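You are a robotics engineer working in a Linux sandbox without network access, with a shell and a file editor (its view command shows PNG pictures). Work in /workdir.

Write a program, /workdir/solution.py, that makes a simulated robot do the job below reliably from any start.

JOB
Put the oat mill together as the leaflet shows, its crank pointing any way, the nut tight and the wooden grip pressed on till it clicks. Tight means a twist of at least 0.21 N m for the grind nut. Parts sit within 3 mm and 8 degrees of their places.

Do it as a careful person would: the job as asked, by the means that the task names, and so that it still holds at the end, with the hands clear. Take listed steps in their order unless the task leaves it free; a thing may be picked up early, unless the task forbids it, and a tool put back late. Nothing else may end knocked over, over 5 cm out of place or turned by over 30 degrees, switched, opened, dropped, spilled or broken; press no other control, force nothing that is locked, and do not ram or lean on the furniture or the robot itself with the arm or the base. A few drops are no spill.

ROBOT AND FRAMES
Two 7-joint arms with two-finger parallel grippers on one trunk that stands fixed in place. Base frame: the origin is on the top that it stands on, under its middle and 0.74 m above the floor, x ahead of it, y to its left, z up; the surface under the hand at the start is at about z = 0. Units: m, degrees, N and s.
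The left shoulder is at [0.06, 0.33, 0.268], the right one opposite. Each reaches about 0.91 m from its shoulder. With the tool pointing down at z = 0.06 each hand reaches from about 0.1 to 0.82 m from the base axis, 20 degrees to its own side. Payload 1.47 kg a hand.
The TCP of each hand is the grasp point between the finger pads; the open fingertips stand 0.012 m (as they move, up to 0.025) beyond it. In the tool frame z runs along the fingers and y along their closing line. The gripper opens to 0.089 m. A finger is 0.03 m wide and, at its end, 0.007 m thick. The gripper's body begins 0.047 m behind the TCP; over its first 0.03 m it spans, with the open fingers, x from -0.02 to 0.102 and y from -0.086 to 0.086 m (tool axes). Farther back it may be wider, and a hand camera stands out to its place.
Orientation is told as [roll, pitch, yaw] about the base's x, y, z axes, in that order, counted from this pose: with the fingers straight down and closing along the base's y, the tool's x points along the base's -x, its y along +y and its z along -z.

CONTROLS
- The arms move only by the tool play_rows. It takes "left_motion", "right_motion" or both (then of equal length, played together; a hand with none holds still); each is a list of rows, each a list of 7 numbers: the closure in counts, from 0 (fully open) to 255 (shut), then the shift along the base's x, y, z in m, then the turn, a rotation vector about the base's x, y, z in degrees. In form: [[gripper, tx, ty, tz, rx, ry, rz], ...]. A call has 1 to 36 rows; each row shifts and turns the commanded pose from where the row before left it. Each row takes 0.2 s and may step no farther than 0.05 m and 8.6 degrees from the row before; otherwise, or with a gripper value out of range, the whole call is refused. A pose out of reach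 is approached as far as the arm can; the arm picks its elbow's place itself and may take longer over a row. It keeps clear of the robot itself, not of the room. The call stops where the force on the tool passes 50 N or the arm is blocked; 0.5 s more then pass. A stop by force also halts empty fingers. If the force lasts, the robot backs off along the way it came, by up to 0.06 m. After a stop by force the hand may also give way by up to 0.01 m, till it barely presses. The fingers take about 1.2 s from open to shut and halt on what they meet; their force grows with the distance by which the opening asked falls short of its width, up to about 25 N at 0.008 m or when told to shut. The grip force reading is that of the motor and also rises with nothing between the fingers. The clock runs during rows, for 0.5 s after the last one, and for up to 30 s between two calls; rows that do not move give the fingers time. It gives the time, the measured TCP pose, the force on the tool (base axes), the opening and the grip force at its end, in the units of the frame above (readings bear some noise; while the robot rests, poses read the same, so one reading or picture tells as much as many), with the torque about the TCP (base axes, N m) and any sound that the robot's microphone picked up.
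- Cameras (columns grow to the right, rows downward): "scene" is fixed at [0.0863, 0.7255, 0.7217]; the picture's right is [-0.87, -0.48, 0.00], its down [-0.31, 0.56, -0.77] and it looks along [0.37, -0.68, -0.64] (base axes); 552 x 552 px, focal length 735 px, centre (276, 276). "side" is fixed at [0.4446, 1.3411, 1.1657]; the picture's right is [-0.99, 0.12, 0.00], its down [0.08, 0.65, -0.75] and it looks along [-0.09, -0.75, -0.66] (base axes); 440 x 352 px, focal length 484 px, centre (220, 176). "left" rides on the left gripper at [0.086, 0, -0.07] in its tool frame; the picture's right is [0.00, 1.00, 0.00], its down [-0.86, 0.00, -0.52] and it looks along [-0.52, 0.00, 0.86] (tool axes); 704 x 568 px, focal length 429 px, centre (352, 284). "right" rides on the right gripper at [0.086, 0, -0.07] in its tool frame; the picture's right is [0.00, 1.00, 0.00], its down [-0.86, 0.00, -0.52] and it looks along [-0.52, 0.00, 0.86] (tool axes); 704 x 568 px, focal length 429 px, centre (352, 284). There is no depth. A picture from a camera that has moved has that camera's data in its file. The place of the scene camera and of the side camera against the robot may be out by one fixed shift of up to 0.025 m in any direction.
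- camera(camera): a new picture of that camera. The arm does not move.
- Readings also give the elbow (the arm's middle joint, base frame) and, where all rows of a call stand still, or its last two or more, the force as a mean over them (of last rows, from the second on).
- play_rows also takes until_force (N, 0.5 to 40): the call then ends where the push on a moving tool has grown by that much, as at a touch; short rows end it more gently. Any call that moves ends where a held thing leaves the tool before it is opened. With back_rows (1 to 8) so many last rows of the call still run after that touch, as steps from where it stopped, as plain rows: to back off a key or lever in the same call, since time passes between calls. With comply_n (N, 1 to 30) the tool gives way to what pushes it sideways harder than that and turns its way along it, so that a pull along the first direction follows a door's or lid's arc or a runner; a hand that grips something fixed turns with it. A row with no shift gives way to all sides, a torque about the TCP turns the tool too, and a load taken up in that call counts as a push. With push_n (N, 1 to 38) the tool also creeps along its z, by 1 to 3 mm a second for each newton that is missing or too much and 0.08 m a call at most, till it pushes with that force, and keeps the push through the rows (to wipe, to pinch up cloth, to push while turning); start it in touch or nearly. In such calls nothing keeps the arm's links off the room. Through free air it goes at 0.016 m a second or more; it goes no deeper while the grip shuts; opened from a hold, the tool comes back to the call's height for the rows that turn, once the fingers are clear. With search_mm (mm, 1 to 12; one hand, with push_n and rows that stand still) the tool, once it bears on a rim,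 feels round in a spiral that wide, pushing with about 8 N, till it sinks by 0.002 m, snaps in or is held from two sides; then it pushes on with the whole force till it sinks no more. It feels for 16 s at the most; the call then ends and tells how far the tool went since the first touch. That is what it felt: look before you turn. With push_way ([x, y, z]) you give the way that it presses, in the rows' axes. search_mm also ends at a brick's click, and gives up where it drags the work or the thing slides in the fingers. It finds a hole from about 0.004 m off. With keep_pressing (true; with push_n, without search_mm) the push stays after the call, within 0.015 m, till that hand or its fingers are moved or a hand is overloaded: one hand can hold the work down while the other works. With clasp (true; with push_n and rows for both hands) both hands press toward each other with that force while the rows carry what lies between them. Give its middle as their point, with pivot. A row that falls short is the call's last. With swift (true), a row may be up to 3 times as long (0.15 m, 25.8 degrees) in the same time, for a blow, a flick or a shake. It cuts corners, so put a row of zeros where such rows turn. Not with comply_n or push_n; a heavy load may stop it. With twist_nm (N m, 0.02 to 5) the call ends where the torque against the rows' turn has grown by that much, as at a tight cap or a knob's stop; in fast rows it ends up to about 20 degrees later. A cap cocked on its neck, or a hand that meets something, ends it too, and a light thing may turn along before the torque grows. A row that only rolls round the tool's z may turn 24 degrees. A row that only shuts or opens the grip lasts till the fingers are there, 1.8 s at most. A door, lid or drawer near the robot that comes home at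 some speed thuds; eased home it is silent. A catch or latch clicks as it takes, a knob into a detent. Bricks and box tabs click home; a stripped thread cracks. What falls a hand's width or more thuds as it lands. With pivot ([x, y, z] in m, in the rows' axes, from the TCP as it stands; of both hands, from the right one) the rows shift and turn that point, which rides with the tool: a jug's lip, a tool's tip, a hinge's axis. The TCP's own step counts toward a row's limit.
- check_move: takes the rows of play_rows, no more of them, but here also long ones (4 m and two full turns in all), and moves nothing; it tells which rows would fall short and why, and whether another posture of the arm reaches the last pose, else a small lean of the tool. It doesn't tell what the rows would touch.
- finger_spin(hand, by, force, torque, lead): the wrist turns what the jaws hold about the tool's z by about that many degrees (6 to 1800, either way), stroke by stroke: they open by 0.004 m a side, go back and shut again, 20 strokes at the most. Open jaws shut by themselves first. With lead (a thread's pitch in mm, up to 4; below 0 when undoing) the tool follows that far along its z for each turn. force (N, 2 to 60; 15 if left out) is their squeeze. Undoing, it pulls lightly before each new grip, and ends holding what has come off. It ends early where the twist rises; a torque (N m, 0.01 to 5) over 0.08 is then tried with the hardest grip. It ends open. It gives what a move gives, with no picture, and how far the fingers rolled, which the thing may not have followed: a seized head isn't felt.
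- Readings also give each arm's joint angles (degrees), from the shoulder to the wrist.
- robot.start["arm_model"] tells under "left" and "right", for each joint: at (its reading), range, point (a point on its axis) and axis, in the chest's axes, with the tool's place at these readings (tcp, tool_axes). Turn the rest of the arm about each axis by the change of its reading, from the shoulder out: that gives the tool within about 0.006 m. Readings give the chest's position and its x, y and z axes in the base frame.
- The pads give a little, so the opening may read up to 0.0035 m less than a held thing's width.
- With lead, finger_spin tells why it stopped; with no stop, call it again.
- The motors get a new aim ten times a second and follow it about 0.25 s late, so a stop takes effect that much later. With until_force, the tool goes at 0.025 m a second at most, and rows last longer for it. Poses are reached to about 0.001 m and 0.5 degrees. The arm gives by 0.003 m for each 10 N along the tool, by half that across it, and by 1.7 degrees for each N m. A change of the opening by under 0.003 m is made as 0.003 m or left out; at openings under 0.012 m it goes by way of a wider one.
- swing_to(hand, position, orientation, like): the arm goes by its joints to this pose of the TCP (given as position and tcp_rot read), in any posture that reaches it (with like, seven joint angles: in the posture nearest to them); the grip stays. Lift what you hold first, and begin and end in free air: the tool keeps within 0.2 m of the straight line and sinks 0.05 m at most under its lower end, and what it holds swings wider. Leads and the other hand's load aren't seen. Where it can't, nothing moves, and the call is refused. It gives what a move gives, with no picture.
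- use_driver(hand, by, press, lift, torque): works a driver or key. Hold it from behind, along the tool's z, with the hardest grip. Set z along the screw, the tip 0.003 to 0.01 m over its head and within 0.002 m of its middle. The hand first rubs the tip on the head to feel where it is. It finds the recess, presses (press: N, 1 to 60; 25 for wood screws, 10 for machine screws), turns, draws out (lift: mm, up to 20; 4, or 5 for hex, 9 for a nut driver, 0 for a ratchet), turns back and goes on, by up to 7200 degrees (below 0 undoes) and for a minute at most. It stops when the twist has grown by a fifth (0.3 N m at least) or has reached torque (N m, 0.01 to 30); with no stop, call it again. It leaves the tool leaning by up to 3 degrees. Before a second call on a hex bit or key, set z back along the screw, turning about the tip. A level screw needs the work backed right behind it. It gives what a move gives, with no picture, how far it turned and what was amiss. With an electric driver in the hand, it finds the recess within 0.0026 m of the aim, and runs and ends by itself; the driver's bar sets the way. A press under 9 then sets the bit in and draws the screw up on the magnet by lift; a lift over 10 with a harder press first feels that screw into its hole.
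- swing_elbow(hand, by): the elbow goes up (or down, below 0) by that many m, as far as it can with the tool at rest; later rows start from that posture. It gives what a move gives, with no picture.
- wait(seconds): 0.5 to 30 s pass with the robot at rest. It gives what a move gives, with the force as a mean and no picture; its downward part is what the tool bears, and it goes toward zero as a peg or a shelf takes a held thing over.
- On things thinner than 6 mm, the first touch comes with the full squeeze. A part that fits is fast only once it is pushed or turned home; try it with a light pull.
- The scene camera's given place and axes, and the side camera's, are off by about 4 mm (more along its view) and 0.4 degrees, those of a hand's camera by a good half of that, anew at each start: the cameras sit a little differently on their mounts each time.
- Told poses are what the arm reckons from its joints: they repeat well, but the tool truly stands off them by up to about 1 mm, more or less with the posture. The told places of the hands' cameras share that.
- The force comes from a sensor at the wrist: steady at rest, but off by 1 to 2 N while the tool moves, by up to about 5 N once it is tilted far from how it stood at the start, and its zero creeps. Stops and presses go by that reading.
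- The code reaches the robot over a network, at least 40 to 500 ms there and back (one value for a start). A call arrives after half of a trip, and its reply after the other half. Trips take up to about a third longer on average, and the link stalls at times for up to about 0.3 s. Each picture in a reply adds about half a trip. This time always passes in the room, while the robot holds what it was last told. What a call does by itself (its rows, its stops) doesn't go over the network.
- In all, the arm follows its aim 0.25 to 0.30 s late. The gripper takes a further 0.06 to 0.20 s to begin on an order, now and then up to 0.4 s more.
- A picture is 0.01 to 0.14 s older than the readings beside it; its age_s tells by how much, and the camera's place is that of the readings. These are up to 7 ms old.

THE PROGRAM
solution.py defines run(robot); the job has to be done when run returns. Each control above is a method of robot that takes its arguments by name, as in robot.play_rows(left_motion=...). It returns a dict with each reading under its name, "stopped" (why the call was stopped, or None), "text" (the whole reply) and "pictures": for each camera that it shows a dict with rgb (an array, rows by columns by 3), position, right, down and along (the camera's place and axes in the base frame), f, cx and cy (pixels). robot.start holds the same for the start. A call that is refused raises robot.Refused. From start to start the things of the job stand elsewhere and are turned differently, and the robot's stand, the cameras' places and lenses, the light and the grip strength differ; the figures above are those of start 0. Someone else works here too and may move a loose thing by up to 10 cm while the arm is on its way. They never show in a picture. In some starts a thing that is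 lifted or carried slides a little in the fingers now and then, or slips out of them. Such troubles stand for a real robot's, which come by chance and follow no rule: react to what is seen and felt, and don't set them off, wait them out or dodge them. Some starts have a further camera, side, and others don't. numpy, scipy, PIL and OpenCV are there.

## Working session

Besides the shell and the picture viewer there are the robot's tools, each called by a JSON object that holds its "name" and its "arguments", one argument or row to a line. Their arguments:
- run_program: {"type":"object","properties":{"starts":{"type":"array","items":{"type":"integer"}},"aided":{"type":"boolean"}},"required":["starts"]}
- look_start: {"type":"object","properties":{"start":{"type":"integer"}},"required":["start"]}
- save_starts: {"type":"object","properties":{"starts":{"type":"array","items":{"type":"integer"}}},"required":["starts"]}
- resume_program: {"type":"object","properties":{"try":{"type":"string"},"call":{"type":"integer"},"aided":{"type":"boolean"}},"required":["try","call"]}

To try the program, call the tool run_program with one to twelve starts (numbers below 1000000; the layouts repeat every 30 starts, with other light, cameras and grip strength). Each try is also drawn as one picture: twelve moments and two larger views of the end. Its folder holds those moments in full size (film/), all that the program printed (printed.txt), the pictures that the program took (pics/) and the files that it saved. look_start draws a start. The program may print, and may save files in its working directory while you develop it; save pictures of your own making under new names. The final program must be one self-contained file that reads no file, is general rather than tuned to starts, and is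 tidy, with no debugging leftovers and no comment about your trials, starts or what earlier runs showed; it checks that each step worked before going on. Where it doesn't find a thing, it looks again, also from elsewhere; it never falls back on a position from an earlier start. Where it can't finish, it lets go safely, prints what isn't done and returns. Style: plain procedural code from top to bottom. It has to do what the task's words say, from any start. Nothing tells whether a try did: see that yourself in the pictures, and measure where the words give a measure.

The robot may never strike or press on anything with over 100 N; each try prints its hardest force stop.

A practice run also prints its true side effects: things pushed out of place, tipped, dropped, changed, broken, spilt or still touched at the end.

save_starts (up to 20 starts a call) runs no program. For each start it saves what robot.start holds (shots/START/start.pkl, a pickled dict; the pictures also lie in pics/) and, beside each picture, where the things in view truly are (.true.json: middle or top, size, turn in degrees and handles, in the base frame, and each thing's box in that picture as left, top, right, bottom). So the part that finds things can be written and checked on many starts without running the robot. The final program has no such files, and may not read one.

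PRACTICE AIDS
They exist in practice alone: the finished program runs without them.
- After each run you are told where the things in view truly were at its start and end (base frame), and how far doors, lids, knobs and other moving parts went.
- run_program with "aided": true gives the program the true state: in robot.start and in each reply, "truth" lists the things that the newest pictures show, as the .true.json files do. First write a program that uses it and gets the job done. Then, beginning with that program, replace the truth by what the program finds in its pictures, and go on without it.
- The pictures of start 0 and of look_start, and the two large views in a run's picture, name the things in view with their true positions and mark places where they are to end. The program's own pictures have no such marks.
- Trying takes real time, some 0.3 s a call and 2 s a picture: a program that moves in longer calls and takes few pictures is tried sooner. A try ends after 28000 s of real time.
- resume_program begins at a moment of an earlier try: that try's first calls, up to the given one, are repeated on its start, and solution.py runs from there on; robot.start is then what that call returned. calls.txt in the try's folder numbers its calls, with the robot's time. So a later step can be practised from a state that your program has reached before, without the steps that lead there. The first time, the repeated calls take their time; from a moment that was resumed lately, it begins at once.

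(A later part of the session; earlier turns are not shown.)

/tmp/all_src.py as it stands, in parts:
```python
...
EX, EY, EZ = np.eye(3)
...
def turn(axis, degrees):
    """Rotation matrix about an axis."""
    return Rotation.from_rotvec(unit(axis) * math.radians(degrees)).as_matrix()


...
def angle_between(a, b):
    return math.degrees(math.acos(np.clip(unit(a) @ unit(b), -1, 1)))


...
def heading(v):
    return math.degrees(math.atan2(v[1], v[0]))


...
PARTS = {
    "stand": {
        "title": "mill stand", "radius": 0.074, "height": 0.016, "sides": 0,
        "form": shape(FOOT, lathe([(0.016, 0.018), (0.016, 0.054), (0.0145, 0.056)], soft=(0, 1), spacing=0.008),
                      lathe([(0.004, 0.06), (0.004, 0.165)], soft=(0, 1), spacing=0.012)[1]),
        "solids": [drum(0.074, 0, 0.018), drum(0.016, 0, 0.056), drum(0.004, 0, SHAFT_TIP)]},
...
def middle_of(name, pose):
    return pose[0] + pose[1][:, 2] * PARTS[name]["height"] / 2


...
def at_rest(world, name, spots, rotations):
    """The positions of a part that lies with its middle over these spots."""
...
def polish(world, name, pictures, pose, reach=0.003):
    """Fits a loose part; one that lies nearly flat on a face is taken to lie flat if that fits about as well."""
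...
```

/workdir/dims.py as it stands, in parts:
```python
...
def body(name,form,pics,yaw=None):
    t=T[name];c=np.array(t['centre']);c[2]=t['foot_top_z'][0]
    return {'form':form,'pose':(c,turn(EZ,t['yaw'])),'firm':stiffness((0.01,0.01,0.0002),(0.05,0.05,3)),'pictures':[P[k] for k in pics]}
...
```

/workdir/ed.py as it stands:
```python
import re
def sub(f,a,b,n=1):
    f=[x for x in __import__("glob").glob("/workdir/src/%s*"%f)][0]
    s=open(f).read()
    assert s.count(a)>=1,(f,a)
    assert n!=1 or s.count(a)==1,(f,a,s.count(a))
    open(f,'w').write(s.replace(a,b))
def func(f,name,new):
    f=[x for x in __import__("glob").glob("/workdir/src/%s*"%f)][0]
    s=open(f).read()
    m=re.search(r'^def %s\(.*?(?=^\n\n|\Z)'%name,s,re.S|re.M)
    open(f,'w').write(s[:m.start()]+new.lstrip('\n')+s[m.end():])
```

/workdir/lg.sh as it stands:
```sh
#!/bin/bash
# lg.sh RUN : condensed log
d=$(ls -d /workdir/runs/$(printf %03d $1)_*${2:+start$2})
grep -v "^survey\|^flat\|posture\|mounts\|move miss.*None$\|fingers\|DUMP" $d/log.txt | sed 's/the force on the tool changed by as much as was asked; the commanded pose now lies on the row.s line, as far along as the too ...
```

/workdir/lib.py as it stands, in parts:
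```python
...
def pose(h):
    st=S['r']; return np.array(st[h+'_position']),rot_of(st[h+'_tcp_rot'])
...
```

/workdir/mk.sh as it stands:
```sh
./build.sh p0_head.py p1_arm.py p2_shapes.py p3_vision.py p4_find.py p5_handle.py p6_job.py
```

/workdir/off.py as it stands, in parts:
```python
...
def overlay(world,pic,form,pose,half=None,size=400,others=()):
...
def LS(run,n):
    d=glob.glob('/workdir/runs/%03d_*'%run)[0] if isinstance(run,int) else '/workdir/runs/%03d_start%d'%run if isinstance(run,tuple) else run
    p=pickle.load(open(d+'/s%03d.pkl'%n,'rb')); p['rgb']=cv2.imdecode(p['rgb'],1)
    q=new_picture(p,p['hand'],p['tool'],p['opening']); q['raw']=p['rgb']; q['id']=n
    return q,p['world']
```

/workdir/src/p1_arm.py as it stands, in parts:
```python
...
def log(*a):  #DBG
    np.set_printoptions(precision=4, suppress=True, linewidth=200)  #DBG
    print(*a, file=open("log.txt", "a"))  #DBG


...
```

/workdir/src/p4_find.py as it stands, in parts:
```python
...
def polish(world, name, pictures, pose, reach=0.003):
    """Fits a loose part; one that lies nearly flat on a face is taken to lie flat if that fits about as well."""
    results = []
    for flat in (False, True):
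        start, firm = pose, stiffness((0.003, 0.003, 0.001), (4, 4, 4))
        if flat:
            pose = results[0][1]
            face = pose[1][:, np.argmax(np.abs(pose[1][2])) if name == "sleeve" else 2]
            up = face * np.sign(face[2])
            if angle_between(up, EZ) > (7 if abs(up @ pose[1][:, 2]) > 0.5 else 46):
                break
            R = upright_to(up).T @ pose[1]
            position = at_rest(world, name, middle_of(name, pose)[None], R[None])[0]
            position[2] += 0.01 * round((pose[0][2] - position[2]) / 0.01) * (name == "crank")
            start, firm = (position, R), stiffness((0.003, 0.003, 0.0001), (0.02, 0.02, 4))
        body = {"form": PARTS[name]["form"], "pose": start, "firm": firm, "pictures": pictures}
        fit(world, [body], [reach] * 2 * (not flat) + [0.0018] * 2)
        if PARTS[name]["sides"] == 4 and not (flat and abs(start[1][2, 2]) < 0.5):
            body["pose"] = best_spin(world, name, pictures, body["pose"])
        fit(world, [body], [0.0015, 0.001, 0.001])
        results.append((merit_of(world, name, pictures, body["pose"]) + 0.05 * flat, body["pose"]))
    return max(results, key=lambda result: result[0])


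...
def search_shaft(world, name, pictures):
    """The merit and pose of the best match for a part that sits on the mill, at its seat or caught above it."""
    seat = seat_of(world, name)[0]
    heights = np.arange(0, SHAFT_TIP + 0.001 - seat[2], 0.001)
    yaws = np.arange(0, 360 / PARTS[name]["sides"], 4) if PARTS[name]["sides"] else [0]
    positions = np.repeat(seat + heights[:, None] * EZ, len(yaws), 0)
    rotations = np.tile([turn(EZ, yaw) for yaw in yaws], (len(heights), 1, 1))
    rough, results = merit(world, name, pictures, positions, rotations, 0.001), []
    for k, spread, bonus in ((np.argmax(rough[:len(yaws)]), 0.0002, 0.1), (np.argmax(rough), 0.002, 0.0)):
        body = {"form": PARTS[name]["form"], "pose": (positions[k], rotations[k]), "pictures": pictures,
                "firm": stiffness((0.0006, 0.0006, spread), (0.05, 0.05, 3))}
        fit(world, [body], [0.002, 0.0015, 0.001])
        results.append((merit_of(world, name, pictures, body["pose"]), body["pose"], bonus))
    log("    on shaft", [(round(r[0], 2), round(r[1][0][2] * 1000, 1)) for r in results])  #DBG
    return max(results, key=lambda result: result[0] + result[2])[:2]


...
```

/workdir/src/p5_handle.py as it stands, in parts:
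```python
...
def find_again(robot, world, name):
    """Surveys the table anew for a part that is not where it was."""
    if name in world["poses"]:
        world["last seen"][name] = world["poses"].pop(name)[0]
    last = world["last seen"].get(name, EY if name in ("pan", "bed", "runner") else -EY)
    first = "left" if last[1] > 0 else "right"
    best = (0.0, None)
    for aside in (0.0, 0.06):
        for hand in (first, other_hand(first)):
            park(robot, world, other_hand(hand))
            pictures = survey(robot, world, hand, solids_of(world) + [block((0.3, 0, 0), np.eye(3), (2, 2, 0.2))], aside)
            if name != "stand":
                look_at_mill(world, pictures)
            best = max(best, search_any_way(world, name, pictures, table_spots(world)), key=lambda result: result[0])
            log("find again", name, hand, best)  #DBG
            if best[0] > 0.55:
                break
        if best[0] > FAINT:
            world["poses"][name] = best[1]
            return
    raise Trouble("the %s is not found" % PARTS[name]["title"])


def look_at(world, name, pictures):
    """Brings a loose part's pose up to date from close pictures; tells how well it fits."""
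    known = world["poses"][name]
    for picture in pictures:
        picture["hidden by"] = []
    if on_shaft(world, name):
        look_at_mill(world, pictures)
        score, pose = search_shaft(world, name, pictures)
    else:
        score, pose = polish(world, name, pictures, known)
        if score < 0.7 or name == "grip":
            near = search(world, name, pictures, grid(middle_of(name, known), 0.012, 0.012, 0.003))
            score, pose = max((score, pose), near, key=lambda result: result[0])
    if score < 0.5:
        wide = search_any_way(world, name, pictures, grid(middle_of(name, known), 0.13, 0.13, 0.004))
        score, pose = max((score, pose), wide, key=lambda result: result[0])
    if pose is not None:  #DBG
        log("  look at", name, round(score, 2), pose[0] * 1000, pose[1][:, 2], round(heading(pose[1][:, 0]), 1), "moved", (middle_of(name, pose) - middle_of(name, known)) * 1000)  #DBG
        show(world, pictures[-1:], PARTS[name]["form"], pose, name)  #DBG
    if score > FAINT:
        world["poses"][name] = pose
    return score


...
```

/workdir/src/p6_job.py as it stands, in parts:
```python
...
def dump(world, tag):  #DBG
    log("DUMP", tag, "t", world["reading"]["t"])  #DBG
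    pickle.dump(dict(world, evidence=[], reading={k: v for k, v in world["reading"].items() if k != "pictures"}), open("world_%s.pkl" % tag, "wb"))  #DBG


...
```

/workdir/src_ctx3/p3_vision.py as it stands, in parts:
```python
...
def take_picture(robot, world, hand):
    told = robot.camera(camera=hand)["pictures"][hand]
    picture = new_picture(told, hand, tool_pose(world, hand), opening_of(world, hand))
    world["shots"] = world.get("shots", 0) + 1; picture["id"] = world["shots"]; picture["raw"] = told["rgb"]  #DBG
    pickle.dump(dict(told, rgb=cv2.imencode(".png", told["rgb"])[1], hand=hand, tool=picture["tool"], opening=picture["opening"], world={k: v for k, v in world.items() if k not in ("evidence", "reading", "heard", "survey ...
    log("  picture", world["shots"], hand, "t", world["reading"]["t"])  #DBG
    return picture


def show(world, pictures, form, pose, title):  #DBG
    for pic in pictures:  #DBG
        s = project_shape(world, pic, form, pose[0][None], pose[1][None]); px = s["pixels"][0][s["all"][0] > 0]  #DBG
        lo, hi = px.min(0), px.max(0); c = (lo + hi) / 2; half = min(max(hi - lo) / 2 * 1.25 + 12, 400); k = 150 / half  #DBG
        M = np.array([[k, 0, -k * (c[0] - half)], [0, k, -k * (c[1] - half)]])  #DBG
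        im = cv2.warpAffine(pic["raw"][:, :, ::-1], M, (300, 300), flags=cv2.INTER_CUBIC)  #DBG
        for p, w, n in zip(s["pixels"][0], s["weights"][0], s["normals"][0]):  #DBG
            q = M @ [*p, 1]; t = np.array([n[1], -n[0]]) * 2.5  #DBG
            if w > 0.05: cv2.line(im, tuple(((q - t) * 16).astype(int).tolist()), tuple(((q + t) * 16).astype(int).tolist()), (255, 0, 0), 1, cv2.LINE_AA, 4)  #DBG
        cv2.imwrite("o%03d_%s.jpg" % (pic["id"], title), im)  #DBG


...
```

```bash
cd /workdir && grep "mounts\|^survey\|^flat" runs/022_start0/log.txt | sed 's/array//g; s/np.float64//g; s/  */ /g' | cut -c1-230; cat > t_a.py <<'E'
exec(open('off.py').read())
P=[LS(23,n) for n in (34,35,31,32,33)]; w=P[-1][1]; P=[p for p,_ in P]
R=turn(EZ,87)@turn(EY,90); pose=(at_rest(w,'sleeve',np.array([[0.533,-0.205,0]]),R[None])[0],R)
ims=[]
for p in P:
    r=polish(w,'sleeve',[p],pose); print(r[0],middle_of('sleeve',r[1]))
    ims.append(overlay(w,p,PARTS['sleeve']['form'],pose,size=450))
ims.append(ims[0]*0)
cv2.imwrite('v/a.png',np.vstack([np.hstack(ims[:3]),np.hstack(ims[3:])]))
E
python3 t_a.py
```

```text
flat board 0.5545633061131845 [0.393 0.264 0. ]
flat board 0.6733421390752492 [ 0.393 -0.275 0. ]
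flat leaflet 0.8292746707376116 [ 0.5482 -0.001 0. ]
survey stand [((0.92), ([ 0.414, -0.018, 0.008])), ((0.36), ([ 0.415, -0.008, 0.008])), ((0.35), ([ 0.414, -0.029, 0.008]))] [ 0.4138 -0.0184 0.0003] [-0. -0.0001 1. ]
survey pan [((0.8), ([0.452, 0.319, 0.023])), ((0.67), ([0.45 , 0.321, 0.023])), ((0.61), ([0.454, 0.315, 0.028]))] [0.4521 0.3188 0.0101] [ 0. -0. 1.]
survey hopper [((0.86), ([ 0.407, -0.253, 0.028])), ((0.85), ([ 0.403, -0.251, 0.028])), ((0.82), ([ 0.401, -0.253, 0.029]))] [ 0.4099 -0.2541 0.0123] [-0.2076 0.0502 0.9769]
survey runner [((0.85), ([0.244, 0.258, 0.017])), ((0.71), ([0.244, 0.258, 0.017])), ((0.65), ([0.312, 0.206, 0.021]))] [0.2462 0.2579 0.0065] [-0.1772 0.035 0.9835]
survey bed [((0.94), ([0.312, 0.206, 0.019])), ((0.61), ([0.313, 0.205, 0.031])), ((0.61), ([0.31 , 0.206, 0.029]))] [0.3119 0.2064 0.0101] [0. 0. 1.]
survey crank [((0.73), ([ 0.469, -0.195, 0.028])), ((0.53), ([ 0.472, -0.197, 0.018])), ((0.45), ([ 0.469, -0.192, 0.018]))] [ 0.4687 -0.1951 0.0201] [-0. 0. 1.]
survey sleeve [((0.84), ([ 0.468, -0.346, 0.044])), ((0.37), ([ 0.557, -0.11 , 0.033])), ((0.29), ([ 0.462, -0.335, 0.043]))] [ 0.468 -0.3456 0.01 ] [0. 0. 1.]
survey nut [((0.71), ([ 0.263, -0.322, 0.013])), ((0.53), ([ 0.262, -0.322, 0.01 ])), ((0.55), ([ 0.311, -0.207, 0.016]))] [ 0.2688 -0.3219 0.0077] [-0.7445 -0.0213 0.6672]
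survey collar [((0.93), ([ 0.31 , -0.203, 0.015])), ((0.92), ([ 0.31 , -0.204, 0.015])), ((0.89), ([ 0.309, -0.204, 0.017]))] [ 0.3097 -0.2035 0.01 ] [ 0. -0. 1.]
survey grip [((0.78), ([ 0.494, -0.117, 0.014])), ((0.68), ([ 0.494, -0.117, 0.014])), ((0.79), ([ 0.494, -0.117, 0.014]))] [ 0.4786 -0.1185 0.0122] [0.987 0.0841 0.1371]
 mounts [(([-1.4003, -0.5871, 2.3635]), ([ 0.0728, -0.0648, -0.5706])), (([ 4.0151, 0.2566, -2.2126]), ([ 0.1513, -0.0005, 0.5877]))]
 mounts [(([-1.8122, -0.8928, 1.8666]), ([ 0.0253, -0.0221, -0.7239])), (([ 4.2174, 0.4494, -2.07 ]), ([ 0.167 , -0.0184, 0.7632]))]
 mounts [(([-1.7502, -0.8385, 2.0995]), ([ 0.0321, -0.0281, -0.7092])), (([ 4.2033, 0.4831, -2.0424]), ([ 0.1745, -0.0197, 0.7267]))]
 mounts [(([-1.7284, -0.8582, 2.1721]), ([ 0.0305, -0.0287, -0.6784])), (([ 4.3595, 0.3134, -1.9664]), ([ 0.155 , -0.0432, 0.6799]))]
0.8565451400344182 [ 0.5316 -0.2058  0.007 ]
0.9262432287260534 [ 0.5339 -0.2061  0.007 ]
0.8767357187621306 [ 0.5345 -0.208   0.007 ]
0.581444353410805 [ 0.5347 -0.2079  0.007 ]
0.8091253977903581 [ 0.5346 -0.2075  0.007 ]
```

View /workdir/v/a.png

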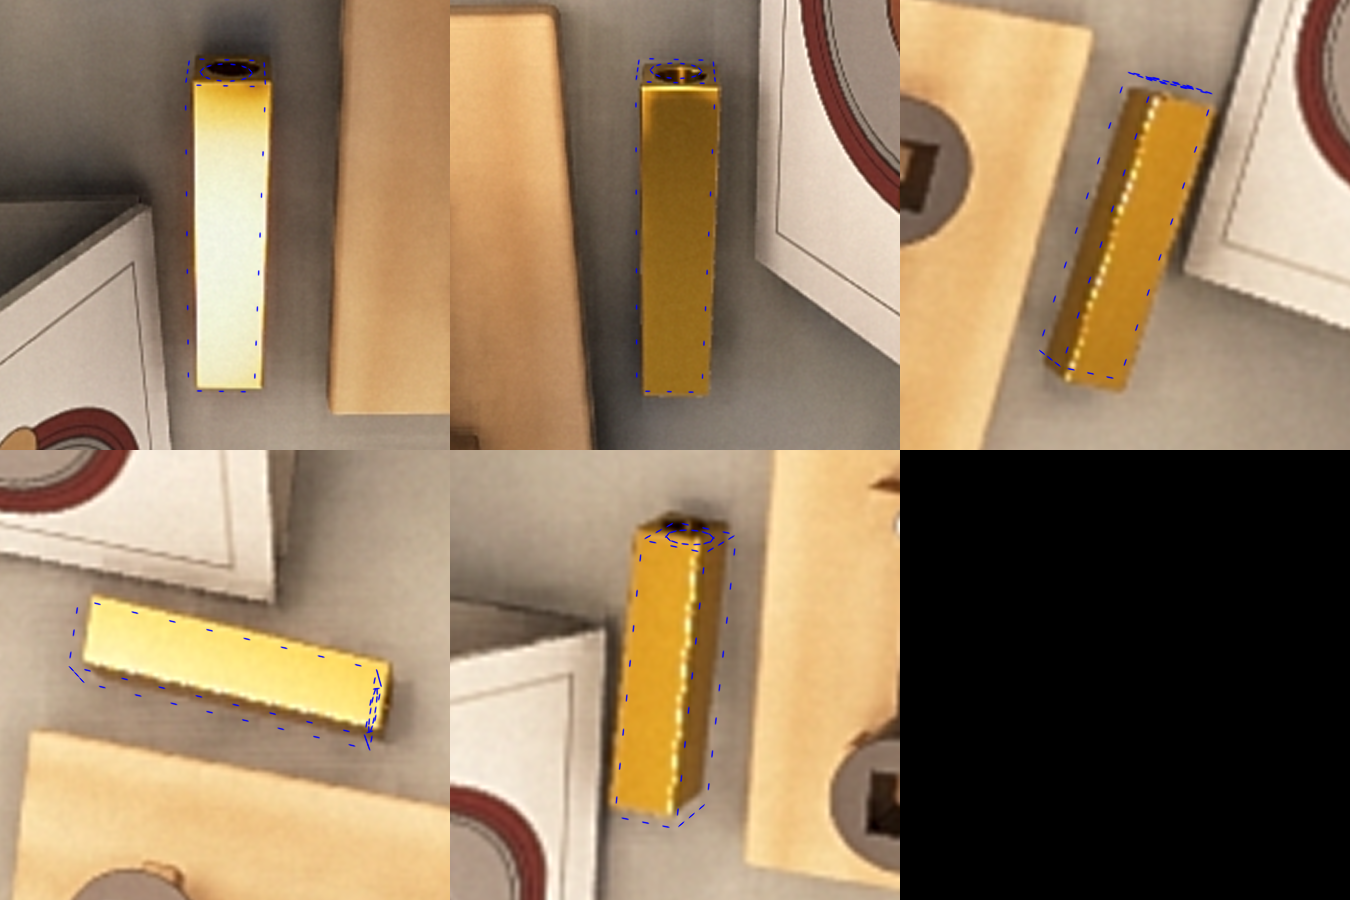

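```bash
cd /workdir && for d in runs/0{09,1,2}*; do [ -f $d/log.txt ] && grep -q mounts $d/log.txt && (echo $d; grep "mounts" $d/log.txt | sed -n '1p;$p' | sed 's/array//g; s/np.float64//g; s/  */ /g' | cut -c1-230); done; cat t_find.py | head -60
```

```text
runs/009_start7
 mounts [(([-2.1383, -1.359 , 2.0437]), ([-0.0075, -0.135 , -0.2669])), (([ 0.9365, 0.614 , -2.4515]), ([-0.2456, -0.0525, 0.2155]))]
 mounts [(([-2.025 , -1.8842, 2.384 ]), ([-0.0782, -0.1492, -0.2861])), (([ 0.7908, 0.3202, -2.4461]), ([-0.2799, -0.034 , 0.2057]))]
runs/011_start7
 mounts [(([-2.0145, -1.3781, 1.9185]), ([-0.0045, -0.1321, -0.2658])), (([ 0.6782, 1.0305, -2.5672]), ([-0.2245, 0.0121, 0.2299]))]
 mounts [(([-1.6962, -1.7294, 2.1748]), ([-0.0528, -0.1745, -0.3107])), (([ 0.6321, 0.9112, -2.5229]), ([-0.2354, 0.0174, 0.2338]))]
runs/012_start7
 mounts [(([-2.0534, -1.4384, 2.0636]), ([-0.0157, -0.1434, -0.22 ])), (([ 0.3618, 0.8096, -2.6404]), ([-0.233 , 0.0323, 0.1968]))]
 mounts [(([-2.5359, -2.6673, 1.7249]), ([-0.1865, -0.0816, -0.152 ])), (([ 0.261 , 0.5908, -2.5776]), ([-0.2559, 0.0446, 0.1483]))]
runs/013_start7
 mounts [(([-2.0162, -1.3939, 1.9587]), ([-0.0047, -0.1304, -0.2339])), (([ 0.4359, 0.7694, -2.409 ]), ([-0.2352, 0.0438, 0.1973]))]
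 mounts [(([-1.999 , -2.5959, 1.6057]), ([-0.1768, -0.1384, -0.2877])), (([ 0.5355, 0.5844, -2.4215]), ([-0.2569, 0.0332, 0.2308]))]
runs/014_start7
 mounts [(([-2.0346, -1.5316, 1.9411]), ([-0.0274, -0.1097, -0.2992])), (([ 0.493 , 0.8739, -2.5229]), ([-0.2257, 0.0337, 0.2915]))]
 mounts [(([-1.2155, -1.2069, 2.1328]), ([ 0.0225, -0.2081, -0.2005])), (([ 0.3499, -0.5266, -2.7365]), ([-0.4013, 0.051 , 0.1733]))]
runs/021_start0
 mounts [(([-1.4808, -0.5663, 2.5325]), ([ 0.0564, -0.0553, -0.6361])), (([ 4.4806, -0.0697, -2.4606]), ([ 0.1072, -0.0439, 0.6566]))]
 mounts [(([-1.4808, -0.5663, 2.5325]), ([ 0.0564, -0.0553, -0.6361])), (([ 4.4806, -0.0697, -2.4606]), ([ 0.1072, -0.0439, 0.6566]))]
runs/021_start1
 mounts [(([-0.4423, 0.6123, -0.1009]), ([ 0.023 , -0.0895, 0.194 ])), (([ 0.8439, 1.273 , -6.0656]), ([ 0.2169, 0.0058, -0.4764]))]
 mounts [(([-0.4423, 0.6123, -0.1009]), ([ 0.023 , -0.0895, 0.194 ])), (([ 0.8439, 1.273 , -6.0656]), ([ 0.2169, 0.0058, -0.4764]))]
runs/021_start2
 mounts [(([1.0921, 3.7657, 0.2922]), ([-0.0948, -0.0714, -0.1949])), (([ 0.8587, 0.5001, -4.7007]), ([0.0324, 0.0548, 0.0414]))]
 mounts [(([1.0921, 3.7657, 0.2922]), ([-0.0948, -0.0714, -0.1949])), (([ 0.8587, 0.5001, -4.7007]), ([0.0324, 0.0548, 0.0414]))]
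runs/021_start3
 mounts [(([-0.7801, -1.8375, 0.9532]), ([ 0.0981, -0.0302, -0.1521])), (([ 1.5056, 0.5892, -0.5797]), ([-0.0028, -0.0075, -0.008 ]))]
 mounts [(([-0.7801, -1.8375, 0.9532]), ([ 0.0981, -0.0302, -0.1521])), (([ 1.5056, 0.5892, -0.5797]), ([-0.0028, -0.0075, -0.008 ]))]
runs/022_start0
 mounts [(([-1.4003, -0.5871, 2.3635]), ([ 0.0728, -0.0648, -0.5706])), (([ 4.0151, 0.2566, -2.2126]), ([ 0.1513, -0.0005, 0.5877]))]
 mounts [(([-1.7284, -0.8582, 2.1721]), ([ 0.0305, -0.0287, -0.6784])), (([ 4.3595, 0.3134, -1.9664]), ([ 0.155 , -0.0432, 0.6799]))]
exec(open('off.py').read())
import time
ims=[]
for D in (sys.argv[1:] or SURVEYS):
    t0=time.time()
    world={'mount':{h:(np.zeros(3),np.eye(3)) for h in HANDS},'poses':{},'boards':[],'false leads':{}}
    pics={h:[LP(f'{D}/{h}{k}.pkl') for k in range(3)] for h in HANDS};every=pics['left']+pics['right'];T=truth_of(every)
    log=lambda *a:0
    ok=read_room(world,pics)
    print(D,ok,'%.1fs'%(time.time()-t0),[ (world['mount'][h][0]*1000).round(1) for h in HANDS],'leaflet',(world['leaflet'][0]-T['oat mill leaflet']['centre']+[0.0965,0,0])[:2].round(3) if 'oat mill leaflet' in T else '',len(world['cloth']))
    mid=np.mean([b[0] for b in world['boards']],0)
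    spots=grid((0.33,mid[1]),0.26,0.52,0.004)
    out=[]
    for n in ('stand','pan','hopper','runner','bed','crank','sleeve','nut','collar','grip'):
        t0=time.time()
        m,pose=search(world,n,every,spots)
        if pose is None: out.append(f'{n} NONE');continue
        world['poses'][n]=pose
        t=T.get(PARTS[n]['title']);c=middle_of(n,pose)
        if n=='stand':c=pose[0]+0.085*EZ
        if n=='crank':c=pose[0]+pose[1]@[0.029,0,0.0125]
        e=np.linalg.norm(c-t['centre'])*1000 if t else -1
        second=max([mm for mm,p in world['dbg'] if np.linalg.norm(p-middle_of(n,pose))>0.02],default=0)
        if e>10: print(t,pose)
        if e>3 or m<0.62:
            for p in every:
                if pixels_of(world,p,c[None])[1][0]: ims.append(overlay(world,p,PARTS[n]['form'],pose,size=200))
        out.append(f"{n} {m:.2f}/{second:.2f} e{e:.1f} t{angle_between(pose[1][:,2],EZ):.0f}/{t and t['tilt']} {time.time()-t0:.0f}s"+(' <<<<' if e>3 else ''))
    if '33' in D:
        for p in pics['right']: ims.append(overlay(world,p,PARTS['crank']['form'],world['poses']['crank'],size=200,others=[(shape(prism(0.0205,0.0045,0.01,0.02,3)),compose(world['boards'][1],(np.array([0.075,y,0]),np.eye(3)))) for y in (0.08,0.024)]))
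    print('   ',' | '.join(out),flush=True)
if ims: mont(ims,9,'v/a.png')
```

```bash
cd /workdir && cat > e5.py <<'E'
from ed import *
sub('p4','+ 0.05 * flat, body["pose"]))','+ (0.05 if abs(start[1][2, 2]) > 0.5 else 0.12) * flat, body["pose"]))')
sub('p3','''    told = robot.camera(camera=hand)["pictures"][hand]
''','''    reply = robot.camera(camera=hand); told = reply["pictures"][hand]; world["truth"] = {t["name"]: t for t in reply.get("truth") or []}  #DBG
    #REL told = robot.camera(camera=hand)["pictures"][hand]
''')
sub('p3','def show(','''def truly(world, name, pose):  #DBG
    t = world.get("truth", {}).get(PARTS[name]["title"])  #DBG
    if not t or pose is None: return ""  #DBG
    c = pose[0] + pose[1] @ ([0.029, 0, 0.0125] if name == "crank" else [0, 0, 0.085] if name == "stand" else [0, 0, PARTS[name]["height"] / 2])  #DBG
    return "ERR %s tilt %d/%s" % (((c - t["centre"]) * 1000).round(1), angle_between(pose[1][:, 2], EZ), t.get("tilt"))  #DBG


def show(''')
sub('p5','''round(heading(pose[1][:, 0]), 1), "moved", (middle_of(name, pose) - middle_of(name, known)) * 1000)''','''round(heading(pose[1][:, 0]), 1), "moved", round(np.linalg.norm(middle_of(name, pose) - middle_of(name, known)) * 1000, 1), truly(world, name, pose))''')
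sub('p5','''log("  look at", name, round(score, 2), pose[0] * 1000, pose[1][:, 2],''','''log("  look at", name, round(score, 2), (pose[0] * 1000).round(1), pose[1][:, 2].round(2),''')
sub('p5','''log("find again", name, hand, best)''','''log("find again", name, hand, round(best[0], 2), best[1] and (best[1][0].round(3), best[1][1][:, 2].round(2)), truly(world, name, best[1]))''')
sub('p4','''[(round(r[0], 2), round(r[1][0][2] * 1000, 1)) for r in results])''','''[(round(float(r[0]), 2), round(float(r[1][0][2]) * 1000, 1)) for r in results])''')
sub('p3','"t", world["reading"]["t"])','"t", world["reading"]["t"], "cpu", round(time.process_time()), time.strftime("%H:%M:%S"))')
E
python3 e5.py; ./mk.sh
```

```text
(no output)
```

{"name": "run_program", "arguments": {
  "starts": [0,1,2,3],
  "aided": true
}}

```text
start 0: the program ran to its end; ended at 335 s after 168 calls; force stops 0; side effects: none; picture: runs/024_start0/film.png
truly, at the start (base frame, m): mill stand middle [0.413, -0.018, 0.085], turned -164.0 degrees; flour pan middle [0.452, 0.319, 0.023], turned -166.0 degrees; grey bed stone middle [0.312, 0.207, 0.019], turned -100.0 degrees; square drive sleeve middle [0.468, -0.345, 0.044], turned -90.0 degrees; beige runner stone middle [0.244, 0.258, 0.016], turned -24.0 degrees; copper hopper middle [0.404, -0.252, 0.026], turned 166.0 degrees; black crank middle [0.468, -0.224, 0.033], turned -90.0 degrees; white collar middle [0.31, -0.204, 0.015], turned 120.0 degrees; grind nut middle [0.264, -0.322, 0.011], turned 150.0 degrees; wooden grip middle [0.494, -0.117, 0.013], turned 76.0 degrees; parts board middle [0.393, 0.263, 0.005], turned -100.0 degrees; oat mill leaflet middle [0.643, 0.0, 0.133], turned -90.0 degrees; parts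 board middle [0.393, -0.275, 0.013], turned -90.0 degrees; teal washcloth middle [0.355, -0.48, 0.023], its own corners [[0.35, -0.489, 0.003], [0.463, -0.502, 0.005], [0.404, -0.533, 0.036], [0.226, -0.507, 0.003]], 26% lying open
truly, at the end (base frame, m): mill stand middle [0.413, -0.018, 0.085], turned -164.0 degrees; flour pan middle [0.413, -0.018, 0.031], turned 118.0 degrees; grey bed stone middle [0.414, -0.017, 0.065], turned -145.0 degrees; square drive sleeve middle [0.413, -0.018, 0.108], turned -41.0 degrees; beige runner stone middle [0.554, 0.242, 0.011], turned -115.0 degrees; copper hopper middle [0.404, -0.252, 0.026], turned 166.0 degrees; black crank middle [0.468, -0.224, 0.033], turned -90.0 degrees; white collar middle [0.31, -0.204, 0.015], turned 120.0 degrees; grind nut middle [0.263, -0.322, 0.011], turned 150.0 degrees; wooden grip middle [0.494, -0.117, 0.013], turned 76.0 degrees; parts board middle [0.393, -0.275, 0.013], turned -90.0 degrees; teal washcloth middle [0.355, -0.48, 0.023], its own corners [[0.35, -0.489, 0.003], [0.463, -0.502, 0.005], [0.404, -0.533, 0.036], [0.226, -0.507, 0.003]], 26% lying open; parts board middle [0.39, 0.266, 0.005], turned -99.0 degrees
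Mishap: the beige runner stone can't be put on with this hold
Mishap: there is no place for the beige runner stone
Mishap: the beige runner stone can't be put on with this hold
Mishap: there is no place for the beige runner stone
Mishap: the beige runner stone can't be put on with this hold
Mishap: there is no place for the beige runner stone
Mishap: the beige runner stone can't be put on with this hold
Mishap: there is no place for the beige runner stone
Mishap: the beige runner stone can't be put on with this hold
Mishap: there is no place for the beige runner stone
Mishap: the beige runner stone can't be put on with this hold
Mishap: there is no place for the beige runner stone
Mishap: there is no place for the beige runner stone
Stopped, as the beige runner stone can't be put on with this hold. Not done: beige runner stone, copper hopper, black crank, white collar, grind nut, wooden grip.

start 1: the program ran to its end; ended at 549 s after 291 calls; force stops 0; side effects: none; picture: runs/024_start1/film.png
truly, at the start (base frame, m): mill stand middle [0.216, -0.03, 0.085], turned 72.0 degrees; flour pan middle [0.339, 0.374, 0.023], turned 111.0 degrees; grey bed stone middle [0.18, 0.204, 0.019], turned -13.0 degrees; square drive sleeve middle [0.368, -0.345, 0.044], turned -90.0 degrees; beige runner stone middle [0.198, 0.3, 0.021], turned -80.0 degrees; copper hopper middle [0.288, -0.215, 0.026], turned -90.0 degrees; black crank middle [0.368, -0.224, 0.033], turned -90.0 degrees; white collar middle [0.101, -0.243, 0.005], turned 102.0 degrees; grind nut middle [0.19, -0.276, 0.018], turned 57.0 degrees; wooden grip middle [0.34, -0.424, 0.017], turned -107.0 degrees; oat mill leaflet middle [0.55, -0.03, 0.133], turned -90.0 degrees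; parts board middle [0.293, -0.275, 0.013], turned -90.0 degrees; parts board middle [0.277, 0.283, 0.005], turned -80.0 degrees; teal washcloth middle [0.255, -0.48, 0.023], its own corners [[0.25, -0.489, 0.003], [0.363, -0.502, 0.005], [0.303, -0.533, 0.036], [0.126, -0.507, 0.003]], 26% lying open
truly, at the end (base frame, m): mill stand middle [0.216, -0.03, 0.085], turned 72.0 degrees; flour pan middle [0.216, -0.031, 0.031], turned -116.0 degrees; grey bed stone middle [0.216, -0.031, 0.065], turned -89.0 degrees; square drive sleeve middle [0.217, -0.03, 0.108], turned -15.0 degrees; beige runner stone middle [0.216, -0.03, 0.085], turned -106.0 degrees; copper hopper middle [0.217, -0.03, 0.112], turned -17.0 degrees; black crank middle [0.245, -0.037, 0.141], turned -14.0 degrees; white collar middle [0.216, -0.03, 0.149], turned 71.0 degrees; grind nut middle [0.414, -0.073, 0.008], turned 152.0 degrees; wooden grip middle [0.34, -0.424, 0.017], turned -107.0 degrees; parts board middle [0.293, -0.275, 0.013], turned -90.0 degrees; parts board middle [0.277, 0.283, 0.005], turned -80.0 degrees; teal washcloth middle [0.255, -0.48, 0.023], its own corners [[0.25, -0.489, 0.003], [0.363, -0.502, 0.005], [0.303, -0.533, 0.036], [0.126, -0.507, 0.003]], 26% lying open; oat mill leaflet middle [0.55, -0.03, 0.133], turned -90.0 degrees
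Mishap: the grind nut can't be put on with this hold
Mishap: there is no place for the grind nut
Mishap: the grind nut can't be put on with this hold
Mishap: there is no place for the grind nut
Mishap: the grind nut can't be put on with this hold
Mishap: there is no place for the grind nut
Mishap: the grind nut can't be put on with this hold
Mishap: there is no place for the grind nut
Mishap: the grind nut can't be put on with this hold
Mishap: there is no place for the grind nut
Mishap: the grind nut can't be put on with this hold
Mishap: there is no place for the grind nut
Mishap: there is no place for the grind nut
Stopped, as the grind nut can't be put on with this hold. Not done: grind nut, wooden grip.

start 2: the program ran to its end; ended at 503 s after 281 calls; force stops 0; side effects: none; picture: runs/024_start2/film.png
truly, at the start (base frame, m): mill stand middle [0.352, -0.061, 0.085], turned -49.0 degrees; flour pan middle [0.483, 0.261, 0.023], turned -117.0 degrees; grey bed stone middle [0.234, 0.123, 0.009], turned 103.0 degrees; square drive sleeve middle [0.457, -0.453, 0.044], turned -93.0 degrees; beige runner stone middle [0.28, 0.233, 0.02], turned -17.0 degrees; copper hopper middle [0.392, -0.337, 0.026], turned -111.0 degrees; black crank middle [0.463, -0.332, 0.033], turned -93.0 degrees; white collar middle [0.311, -0.376, 0.015], turned -93.0 degrees; grind nut middle [0.272, -0.34, 0.018], turned 82.0 degrees; wooden grip middle [0.305, -0.43, 0.023], turned 26.0 degrees; parts board middle [0.386, -0.38, 0.013], turned -93.0 degrees; oat mill leaflet middle [0.643, -0.1, 0.133], turned -90.0 degrees; parts board middle [0.406, 0.191, 0.005], turned -89.0 degrees; teal washcloth middle [0.355, -0.58, 0.023], its own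 corners [[0.35, -0.589, 0.003], [0.463, -0.602, 0.005], [0.404, -0.633, 0.036], [0.226, -0.607, 0.003]], 26% lying open
truly, at the end (base frame, m): mill stand middle [0.352, -0.061, 0.085], turned -49.0 degrees; flour pan middle [0.352, -0.061, 0.031], turned -177.0 degrees; grey bed stone middle [0.351, -0.061, 0.065], turned 119.0 degrees; square drive sleeve middle [0.352, -0.061, 0.108], turned -34.0 degrees; beige runner stone middle [0.352, -0.061, 0.085], turned 57.0 degrees; copper hopper middle [0.352, -0.061, 0.112], turned -34.0 degrees; black crank middle [0.376, -0.077, 0.141], turned -34.0 degrees; white collar middle [0.352, -0.06, 0.149], turned -53.0 degrees; grind nut middle [0.52, -0.209, 0.008], turned 164.0 degrees; wooden grip middle [0.305, -0.425, 0.023], turned 96.0 degrees; parts board middle [0.386, -0.38, 0.013], turned -93.0 degrees; parts board middle [0.406, 0.191, 0.005], turned -89.0 degrees; teal washcloth middle [0.355, -0.58, 0.023], its own corners [[0.35, -0.589, 0.003], [0.463, -0.602, 0.005], [0.404, -0.633, 0.036], [0.226, -0.607, 0.003]], 26% lying open
Mishap: the grind nut can't be put on with this hold
Mishap: there is no place for the grind nut
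Mishap: the grind nut can't be put on with this hold
Mishap: there is no place for the grind nut
Mishap: the grind nut can't be put on with this hold
Mishap: there is no place for the grind nut
Mishap: the grind nut can't be put on with this hold
Mishap: there is no place for the grind nut
Mishap: the grind nut can't be put on with this hold
Mishap: there is no place for the grind nut
Mishap: the grind nut can't be put on with this hold
Mishap: there is no place for the grind nut
Mishap: there is no place for the grind nut
Stopped, as the grind nut can't be put on with this hold. Not done: grind nut, wooden grip.

start 3: the program ran to its end; ended at 820 s after 378 calls; force stops 0; side effects: none; picture: runs/024_start3/film.png
truly, at the start (base frame, m): mill stand middle [0.281, -0.06, 0.085], turned 17.0 degrees; flour pan middle [0.451, 0.335, 0.022], turned -103.0 degrees; grey bed stone middle [0.213, 0.131, 0.016], turned -128.0 degrees; square drive sleeve middle [0.418, -0.395, 0.044], turned -90.0 degrees; beige runner stone middle [0.246, 0.233, 0.021], turned -68.0 degrees; copper hopper middle [0.248, -0.43, 0.026], turned 173.0 degrees; black crank middle [0.418, -0.274, 0.033], turned -90.0 degrees; white collar middle [0.183, -0.327, 0.005], turned -125.0 degrees; grind nut middle [0.211, -0.243, 0.009], turned -106.0 degrees; wooden grip middle [0.347, -0.349, 0.023], turned 110.0 degrees; parts board middle [0.348, 0.218, 0.005], turned -93.0 degrees; parts board middle [0.343, -0.325, 0.013], turned -90.0 degrees; oat mill leaflet middle [0.601, -0.036, 0.133], turned -90.0 degrees; teal washcloth middle [0.305, -0.53, 0.023], its own corners [[0.3, -0.539, 0.003], [0.413, -0.552, 0.005], [0.354, -0.583, 0.036], [0.176, -0.557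, 0.003]], 26% lying open
truly, at the end (base frame, m): mill stand middle [0.281, -0.06, 0.085], turned 17.0 degrees; flour pan middle [0.282, -0.06, 0.031], turned 166.0 degrees; grey bed stone middle [0.281, -0.059, 0.065], turned -83.0 degrees; square drive sleeve middle [0.281, -0.06, 0.108], turned -32.0 degrees; beige runner stone middle [0.282, -0.06, 0.085], turned -32.0 degrees; copper hopper middle [0.281, -0.06, 0.112], turned -32.0 degrees; black crank middle [0.306, -0.075, 0.141], turned -33.0 degrees; white collar middle [0.16, -0.298, 0.005], turned -123.0 degrees; grind nut middle [0.211, -0.243, 0.009], turned -107.0 degrees; wooden grip middle [0.341, -0.348, 0.023], turned 166.0 degrees; parts board middle [0.343, -0.325, 0.013], turned -90.0 degrees; parts board middle [0.348, 0.218, 0.005], turned -93.0 degrees; teal washcloth middle [0.305, -0.53, 0.023], its own corners [[0.3, -0.539, 0.003], [0.413, -0.552, 0.005], [0.354, -0.583, 0.036], [0.176, -0.557, 0.003]], 26% lying open
Mishap: the white collar is not in the fingers
Mishap: the fingers can't get round the white collar
Mishap: the fingers can't get round the white collar
Mishap: the fingers can't get round the white collar
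Mishap: the fingers can't get round the white collar
Mishap: the fingers can't get round the white collar
Mishap: the fingers can't get round the white collar
Stopped, as the fingers can't get round the white collar. Not done: white collar, grind nut, wooden grip.
```

```bash
cd /workdir; for s in 0 1 2 3; do grep picture runs/024_start$s/log.txt | sed -n '1p;$p'; done; W=200 ./lg.sh 24 0 | sed -n '/===== runner/,$p' | head -50; W=200 ./lg.sh 24 1 | sed -n '/===== nut/,$p' | head -30;  W=200 ./lg.sh 24 2 | sed -n '/===== nut/,$p' | head -30
```

```text
  picture 1 left t 2.6 cpu 1 05:57:45
  picture 36 left t 308.5 cpu 59 06:06:33
  picture 1 left t 2.3 cpu 1 05:57:44
  picture 62 right t 521.7 cpu 119 06:13:26
  picture 1 left t 2.1 cpu 0 05:57:43
  picture 60 right t 478.8 cpu 109 06:12:13
  picture 1 left t 2.5 cpu 0 05:57:44
  picture 72 right t 779.1 cpu 133 06:17:34
===== runner t 226.9
 picture 25 left t 242.5 cpu 45 06:04:45
 look at runner 0.88 [246.7 258.6 6.8] [-0.19 0.03 0.98] 157.2 moved 0.8 ERR [0.6 0.9 1.6] tilt 10/11
 picture 26 left t 249.3 cpu 45 06:04:51
 look at runner 0.86 [246.6 258.3 6.9] [-0.2 0.01 0.98] 157.0 moved 0.6 ERR [0.4 0.4 1.7] tilt 11/11
 grasp runner left (255, 30, True) direct True 1.71 of 435
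 picture 27 left t 255.1 cpu 48 06:05:01
 look at runner 0.85 [246.9 258.3 7.1] [-0.19 0.02 0.98] 157.4 moved 0.4 ERR [0.7 0.5 1.9] tilt 11/11
 picture 28 left t 260.4 cpu 51 06:05:09
 look at runner 0.84 [246.9 258.2 7.2] [-0.19 0.03 0.98] 157.0 moved 0.1 ERR [0.8 0.5 1.9] tilt 11/11
 picture 29 left t 268.8 cpu 54 06:05:19
 at grasp None 0.95 [-0.1 0.7 -0.3]
 closed 0.0553 [0.4 0.3 0.1] hold [-5.8457 -0. 26.181 ] was y -0.38997636328835794
 lifted 0.0553 [ 0.2 0.6 -1.8]
 fitting room 0.0051 lean 30.1
swing refused it found no way there; nothing moved [ 89.3495 -19.5067 -51.433 128.0739 61.5496 6.675 101.2985]
swing refused it found no way there; nothing moved [ 88.733 -18.4711 -51.3553 127.5826 63.5998 7.6167 99.4657]
MISHAP the beige runner stone can't be put on with this hold
 picture 30 left t 280.3 cpu 54 06:05:39
 in hand 0.0 0.78 [ 0.473 -0.6506 -4.2555] [ 0.3672 -5.7292 -3.9316]
 in hand 0.05 0.85 [-2.2791 -0.7243 -2.3452] [ 0.064 0.3955 -2.2269]
 set down runner lean 30 tilt 0.0 84
swing refused it found no way there; nothing moved [ 86.575 -29.1345 -45.1658 145.7693 53.5456 -1.1938 102.6237]
swing refused it found no way there; nothing moved [ 86.575 -29.1345 -45.1658 145.7693 53.5456 -1.1938 102.6237]
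 fitting room 0.0069 lean 29.7
swing refused it found no way there; nothing moved [ 88.6353 -17.9872 -51.497 126.804 64.1983 8.183 99.6853]
swing refused it found no way there; nothing moved [ 88.6353 -17.9872 -51.497 126.804 64.1983 8.183 99.6853]
MISHAP the beige runner stone can't be put on with this hold
 picture 31 left t 285.0 cpu 55 06:05:47
 in hand 0.0 0.83 [-0.1321 0.0379 0.0199] [0.0211 0.1665 0.9872]
 in hand 0.05 0.83 [-0.0382 0.0339 -0.1721] [0.0326 0.3289 0.6941]
 set down runner lean 30 tilt 0.0 84
swing refused it found no way there; nothing moved [ 86.6004 -29.1467 -45.1533 145.7661 53.6102 -1.2077 102.5393]
swing refused it found no way there; nothing moved [ 86.6004 -29.1467 -45.1533 145.7661 53.6102 -1.2077 102.5393]
 fitting room 0.0067 lean 29.5
swing refused it found no way there; nothing moved [ 88.686 -18.2043 -51.4188 127.0752 64.0799 7.9772 99.5067]
swing refused it found no way there; nothing moved [ 88.686 -18.2043 -51.4188 127.0752 64.0799 7.9772 99.5067]
MISHAP the beige runner stone can't be put on with this hold
 picture 32 left t 289.6 cpu 56 06:05:56
 in hand 0.0 0.83 [-0.0699 0.0052 0.0615] [0.0227 0.186 0.0321]
 in hand 0.05 0.83 [ 0.0014 0.0067 -0.0801] [ 0.0303 0.317 -0.2333]
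 set down runner lean 29 tilt 0.0 84
swing refused it found no way there; nothing moved [ 86.6249 -29.22 -45.2815 145.7593 53.6779 -1.2277 102.4459]
swing refused it found no way there; nothing moved [ 86.6249 -29.22 -45.2815 145.7593 53.6779 -1.2277 102.4459]
 fitting room 0.0065 lean 29.4
swing refused it found no way there; nothing moved [ 88.6863 -18.2857 -51.5086 127.0861 64.1396 7.9531 99.4479]
swing refused it found no way there; nothing moved [ 88.6863 -18.2857 -51.5086 127.0861 64.1396 7.9531 99.4479]
MISHAP the beige runner stone can't be put on with this hold
 picture 33 left t 294.1 cpu 57 06:06:06
 in hand 0.0 0.82 [-0.0049 -0.0493 0.1146] [ 0.0277 0.2172 -0.0309]
===== nut t 448.0
 picture 51 right t 457.1 cpu 96 06:11:23
 look at nut 0.77 [ 189.6 -276.5 10. ] [-0. 0. 1.] -0.2 moved 1.8 ERR [-0.4 -0.5 -0.5] tilt 0/0
 picture 52 right t 466.6 cpu 96 06:11:32
 look at nut 0.67 [ 189.7 -276.4 9.9] [0. 0. 1.] 0.0 moved 0.2 ERR [-0.3 -0.4 -0.6] tilt 0/0
 grasp nut right (165, 0, True) direct True 0.85 of 443
 picture 53 right t 473.4 cpu 102 06:11:43
 look at nut 0.71 [ 190.7 -274.8 10. ] [ 0. -0. 1.] -0.0 moved 1.8 ERR [ 0.7 1.2 -0.5] tilt 0/0
 look at nut 0.86 [ 190.4 -274.7 10. ] [ 0. -0. 1.] 0.0 moved 1.8 ERR [ 0.4 1.3 -0.5] tilt 0/0
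 picture 54 right t 480.2 cpu 106 06:11:55
 look at nut 0.88 [ 190.3 -274.8 10. ] [ 0. -0. 1.] -0.0 moved 0.2 ERR [ 0.3 1.2 -0.5] tilt 0/0
 picture 55 right t 490.6 cpu 112 06:12:11
 at grasp None 0.88 [-0.3 0.1 0.1]
 closed 0.0277 [-0.2 0. 0.4] hold [-0.7203 -0. 27.059 ] was y -0.4796525664351181
 lifted 0.0277 [-0.3 0.1 -0.6]
 fitting room 0.0078 lean 0.0
swing refused it found no way there; nothing moved [ 84.6469 -24.4184 -30.6376 145.0234 44.4973 22.8102 -99.1876]
swing refused it found no way there; nothing moved [ 84.8852 -24.5388 -30.7782 145.2175 43.873 22.6327 -98.5907]
MISHAP the grind nut can't be put on with this hold
 picture 56 right t 500.5 cpu 113 06:12:37
 in hand 0.0 0.61 [ 0.1096 -0.6609 0.5457] [ 0.0111 0.1543 -0.0079]
 in hand 0.15 0.64 [ 1.7399 -0.8804 -1.0043] [ 0.0174 -0.0112 0.0016]
 set down nut lean 0 tilt 0.0 81
swing refused it found no way there; nothing moved [ 75.1145 -17.468 -32.3561 149.4084 47.2304 11.6062 -89.3231]
swing refused it found no way there; nothing moved [ 75.1145 -17.468 -32.3561 149.4084 47.2304 11.6062 -89.3231]
 fitting room 0.007 lean -0.2
swing refused it found no way there; nothing moved [ 85.0649 -24.5632 -30.855 145.1109 44.0247 22.4139 -98.7198]
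swing refused it found no way there; nothing moved [ 85.0649 -24.5632 -30.855 145.1109 44.0247 22.4139 -98.7198]
MISHAP the grind nut can't be put on with this hold
 picture 57 right t 504.0 cpu 114 06:12:45
===== nut t 425.1
 grasp nut right (285, 0, True) direct True 0.84 of 445
 picture 51 right t 436.9 cpu 95 06:10:40
 look at nut 0.85 [ 273. -338.8 10. ] [0. 0. 1.] -0.1 moved 3.5 ERR [ 1. 1.2 -0.5] tilt 0/0
 picture 52 right t 442.4 cpu 98 06:10:50
 look at nut 0.86 [ 272.9 -338.8 10. ] [0. 0. 1.] -0.1 moved 0.0 ERR [ 0.9 1.2 -0.5] tilt 0/0
 picture 53 right t 450.8 cpu 102 06:11:02
 at grasp None 0.88 [ 0. 0.1 -0.3]
 closed 0.0276 [-0.2 0. 0. ] hold [ 0.768 -0. 26.5385] was y -0.3394782552969544
 lifted 0.0276 [ 0. 0.1 -0.8]
 fitting room 0.0076 lean 0.1
swing refused it found no way there; nothing moved [ 69.2524 -22.1511 -30.9987 142.812 45.61 24.0578 103.9729]
swing refused it found no way there; nothing moved [ 68.5643 -21.7883 -30.524 142.534 46.8575 24.5184 102.8797]
MISHAP the grind nut can't be put on with this hold
 picture 54 right t 460.8 cpu 103 06:11:25
 in hand 0.0 0.78 [0.2348 0.4222 0.5308] [-0.0604 0.0409 0.0189]
 set down nut lean 0 tilt 0.0 83
swing refused it found no way there; nothing moved [ 53.8663 -16.8229 -32.3285 148.8282 47.2858 13.4162 109.2094]
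swing refused it found no way there; nothing moved [ 53.8663 -16.8229 -32.3285 148.8282 47.2858 13.4162 109.2094]
 fitting room 0.007 lean 0.1
swing refused it found no way there; nothing moved [ 68.504 -21.7033 -30.5042 142.5489 46.8996 24.494 102.826 ]
swing refused it found no way there; nothing moved [ 68.504 -21.7033 -30.5042 142.5489 46.8996 24.494 102.826 ]
MISHAP the grind nut can't be put on with this hold
 picture 55 right t 463.8 cpu 104 06:11:34
 in hand 0.0 0.78 [ 0.1745 -0.0291 -0.2689] [-0.032 -0.0841 -0.0077]
 set down nut lean 0 tilt 0.0 83
swing refused it found no way there; nothing moved [ 53.7992 -16.8269 -32.2511 148.8003 47.2577 13.483 109.2386]
swing refused it found no way there; nothing moved [ 53.7992 -16.8269 -32.2511 148.8003 47.2577 13.483 109.2386]
 fitting room 0.0072 lean 0.1
swing refused it found no way there; nothing moved [ 68.456 -21.6933 -30.4458 142.517 46.8829 24.5437 102.8338]
```

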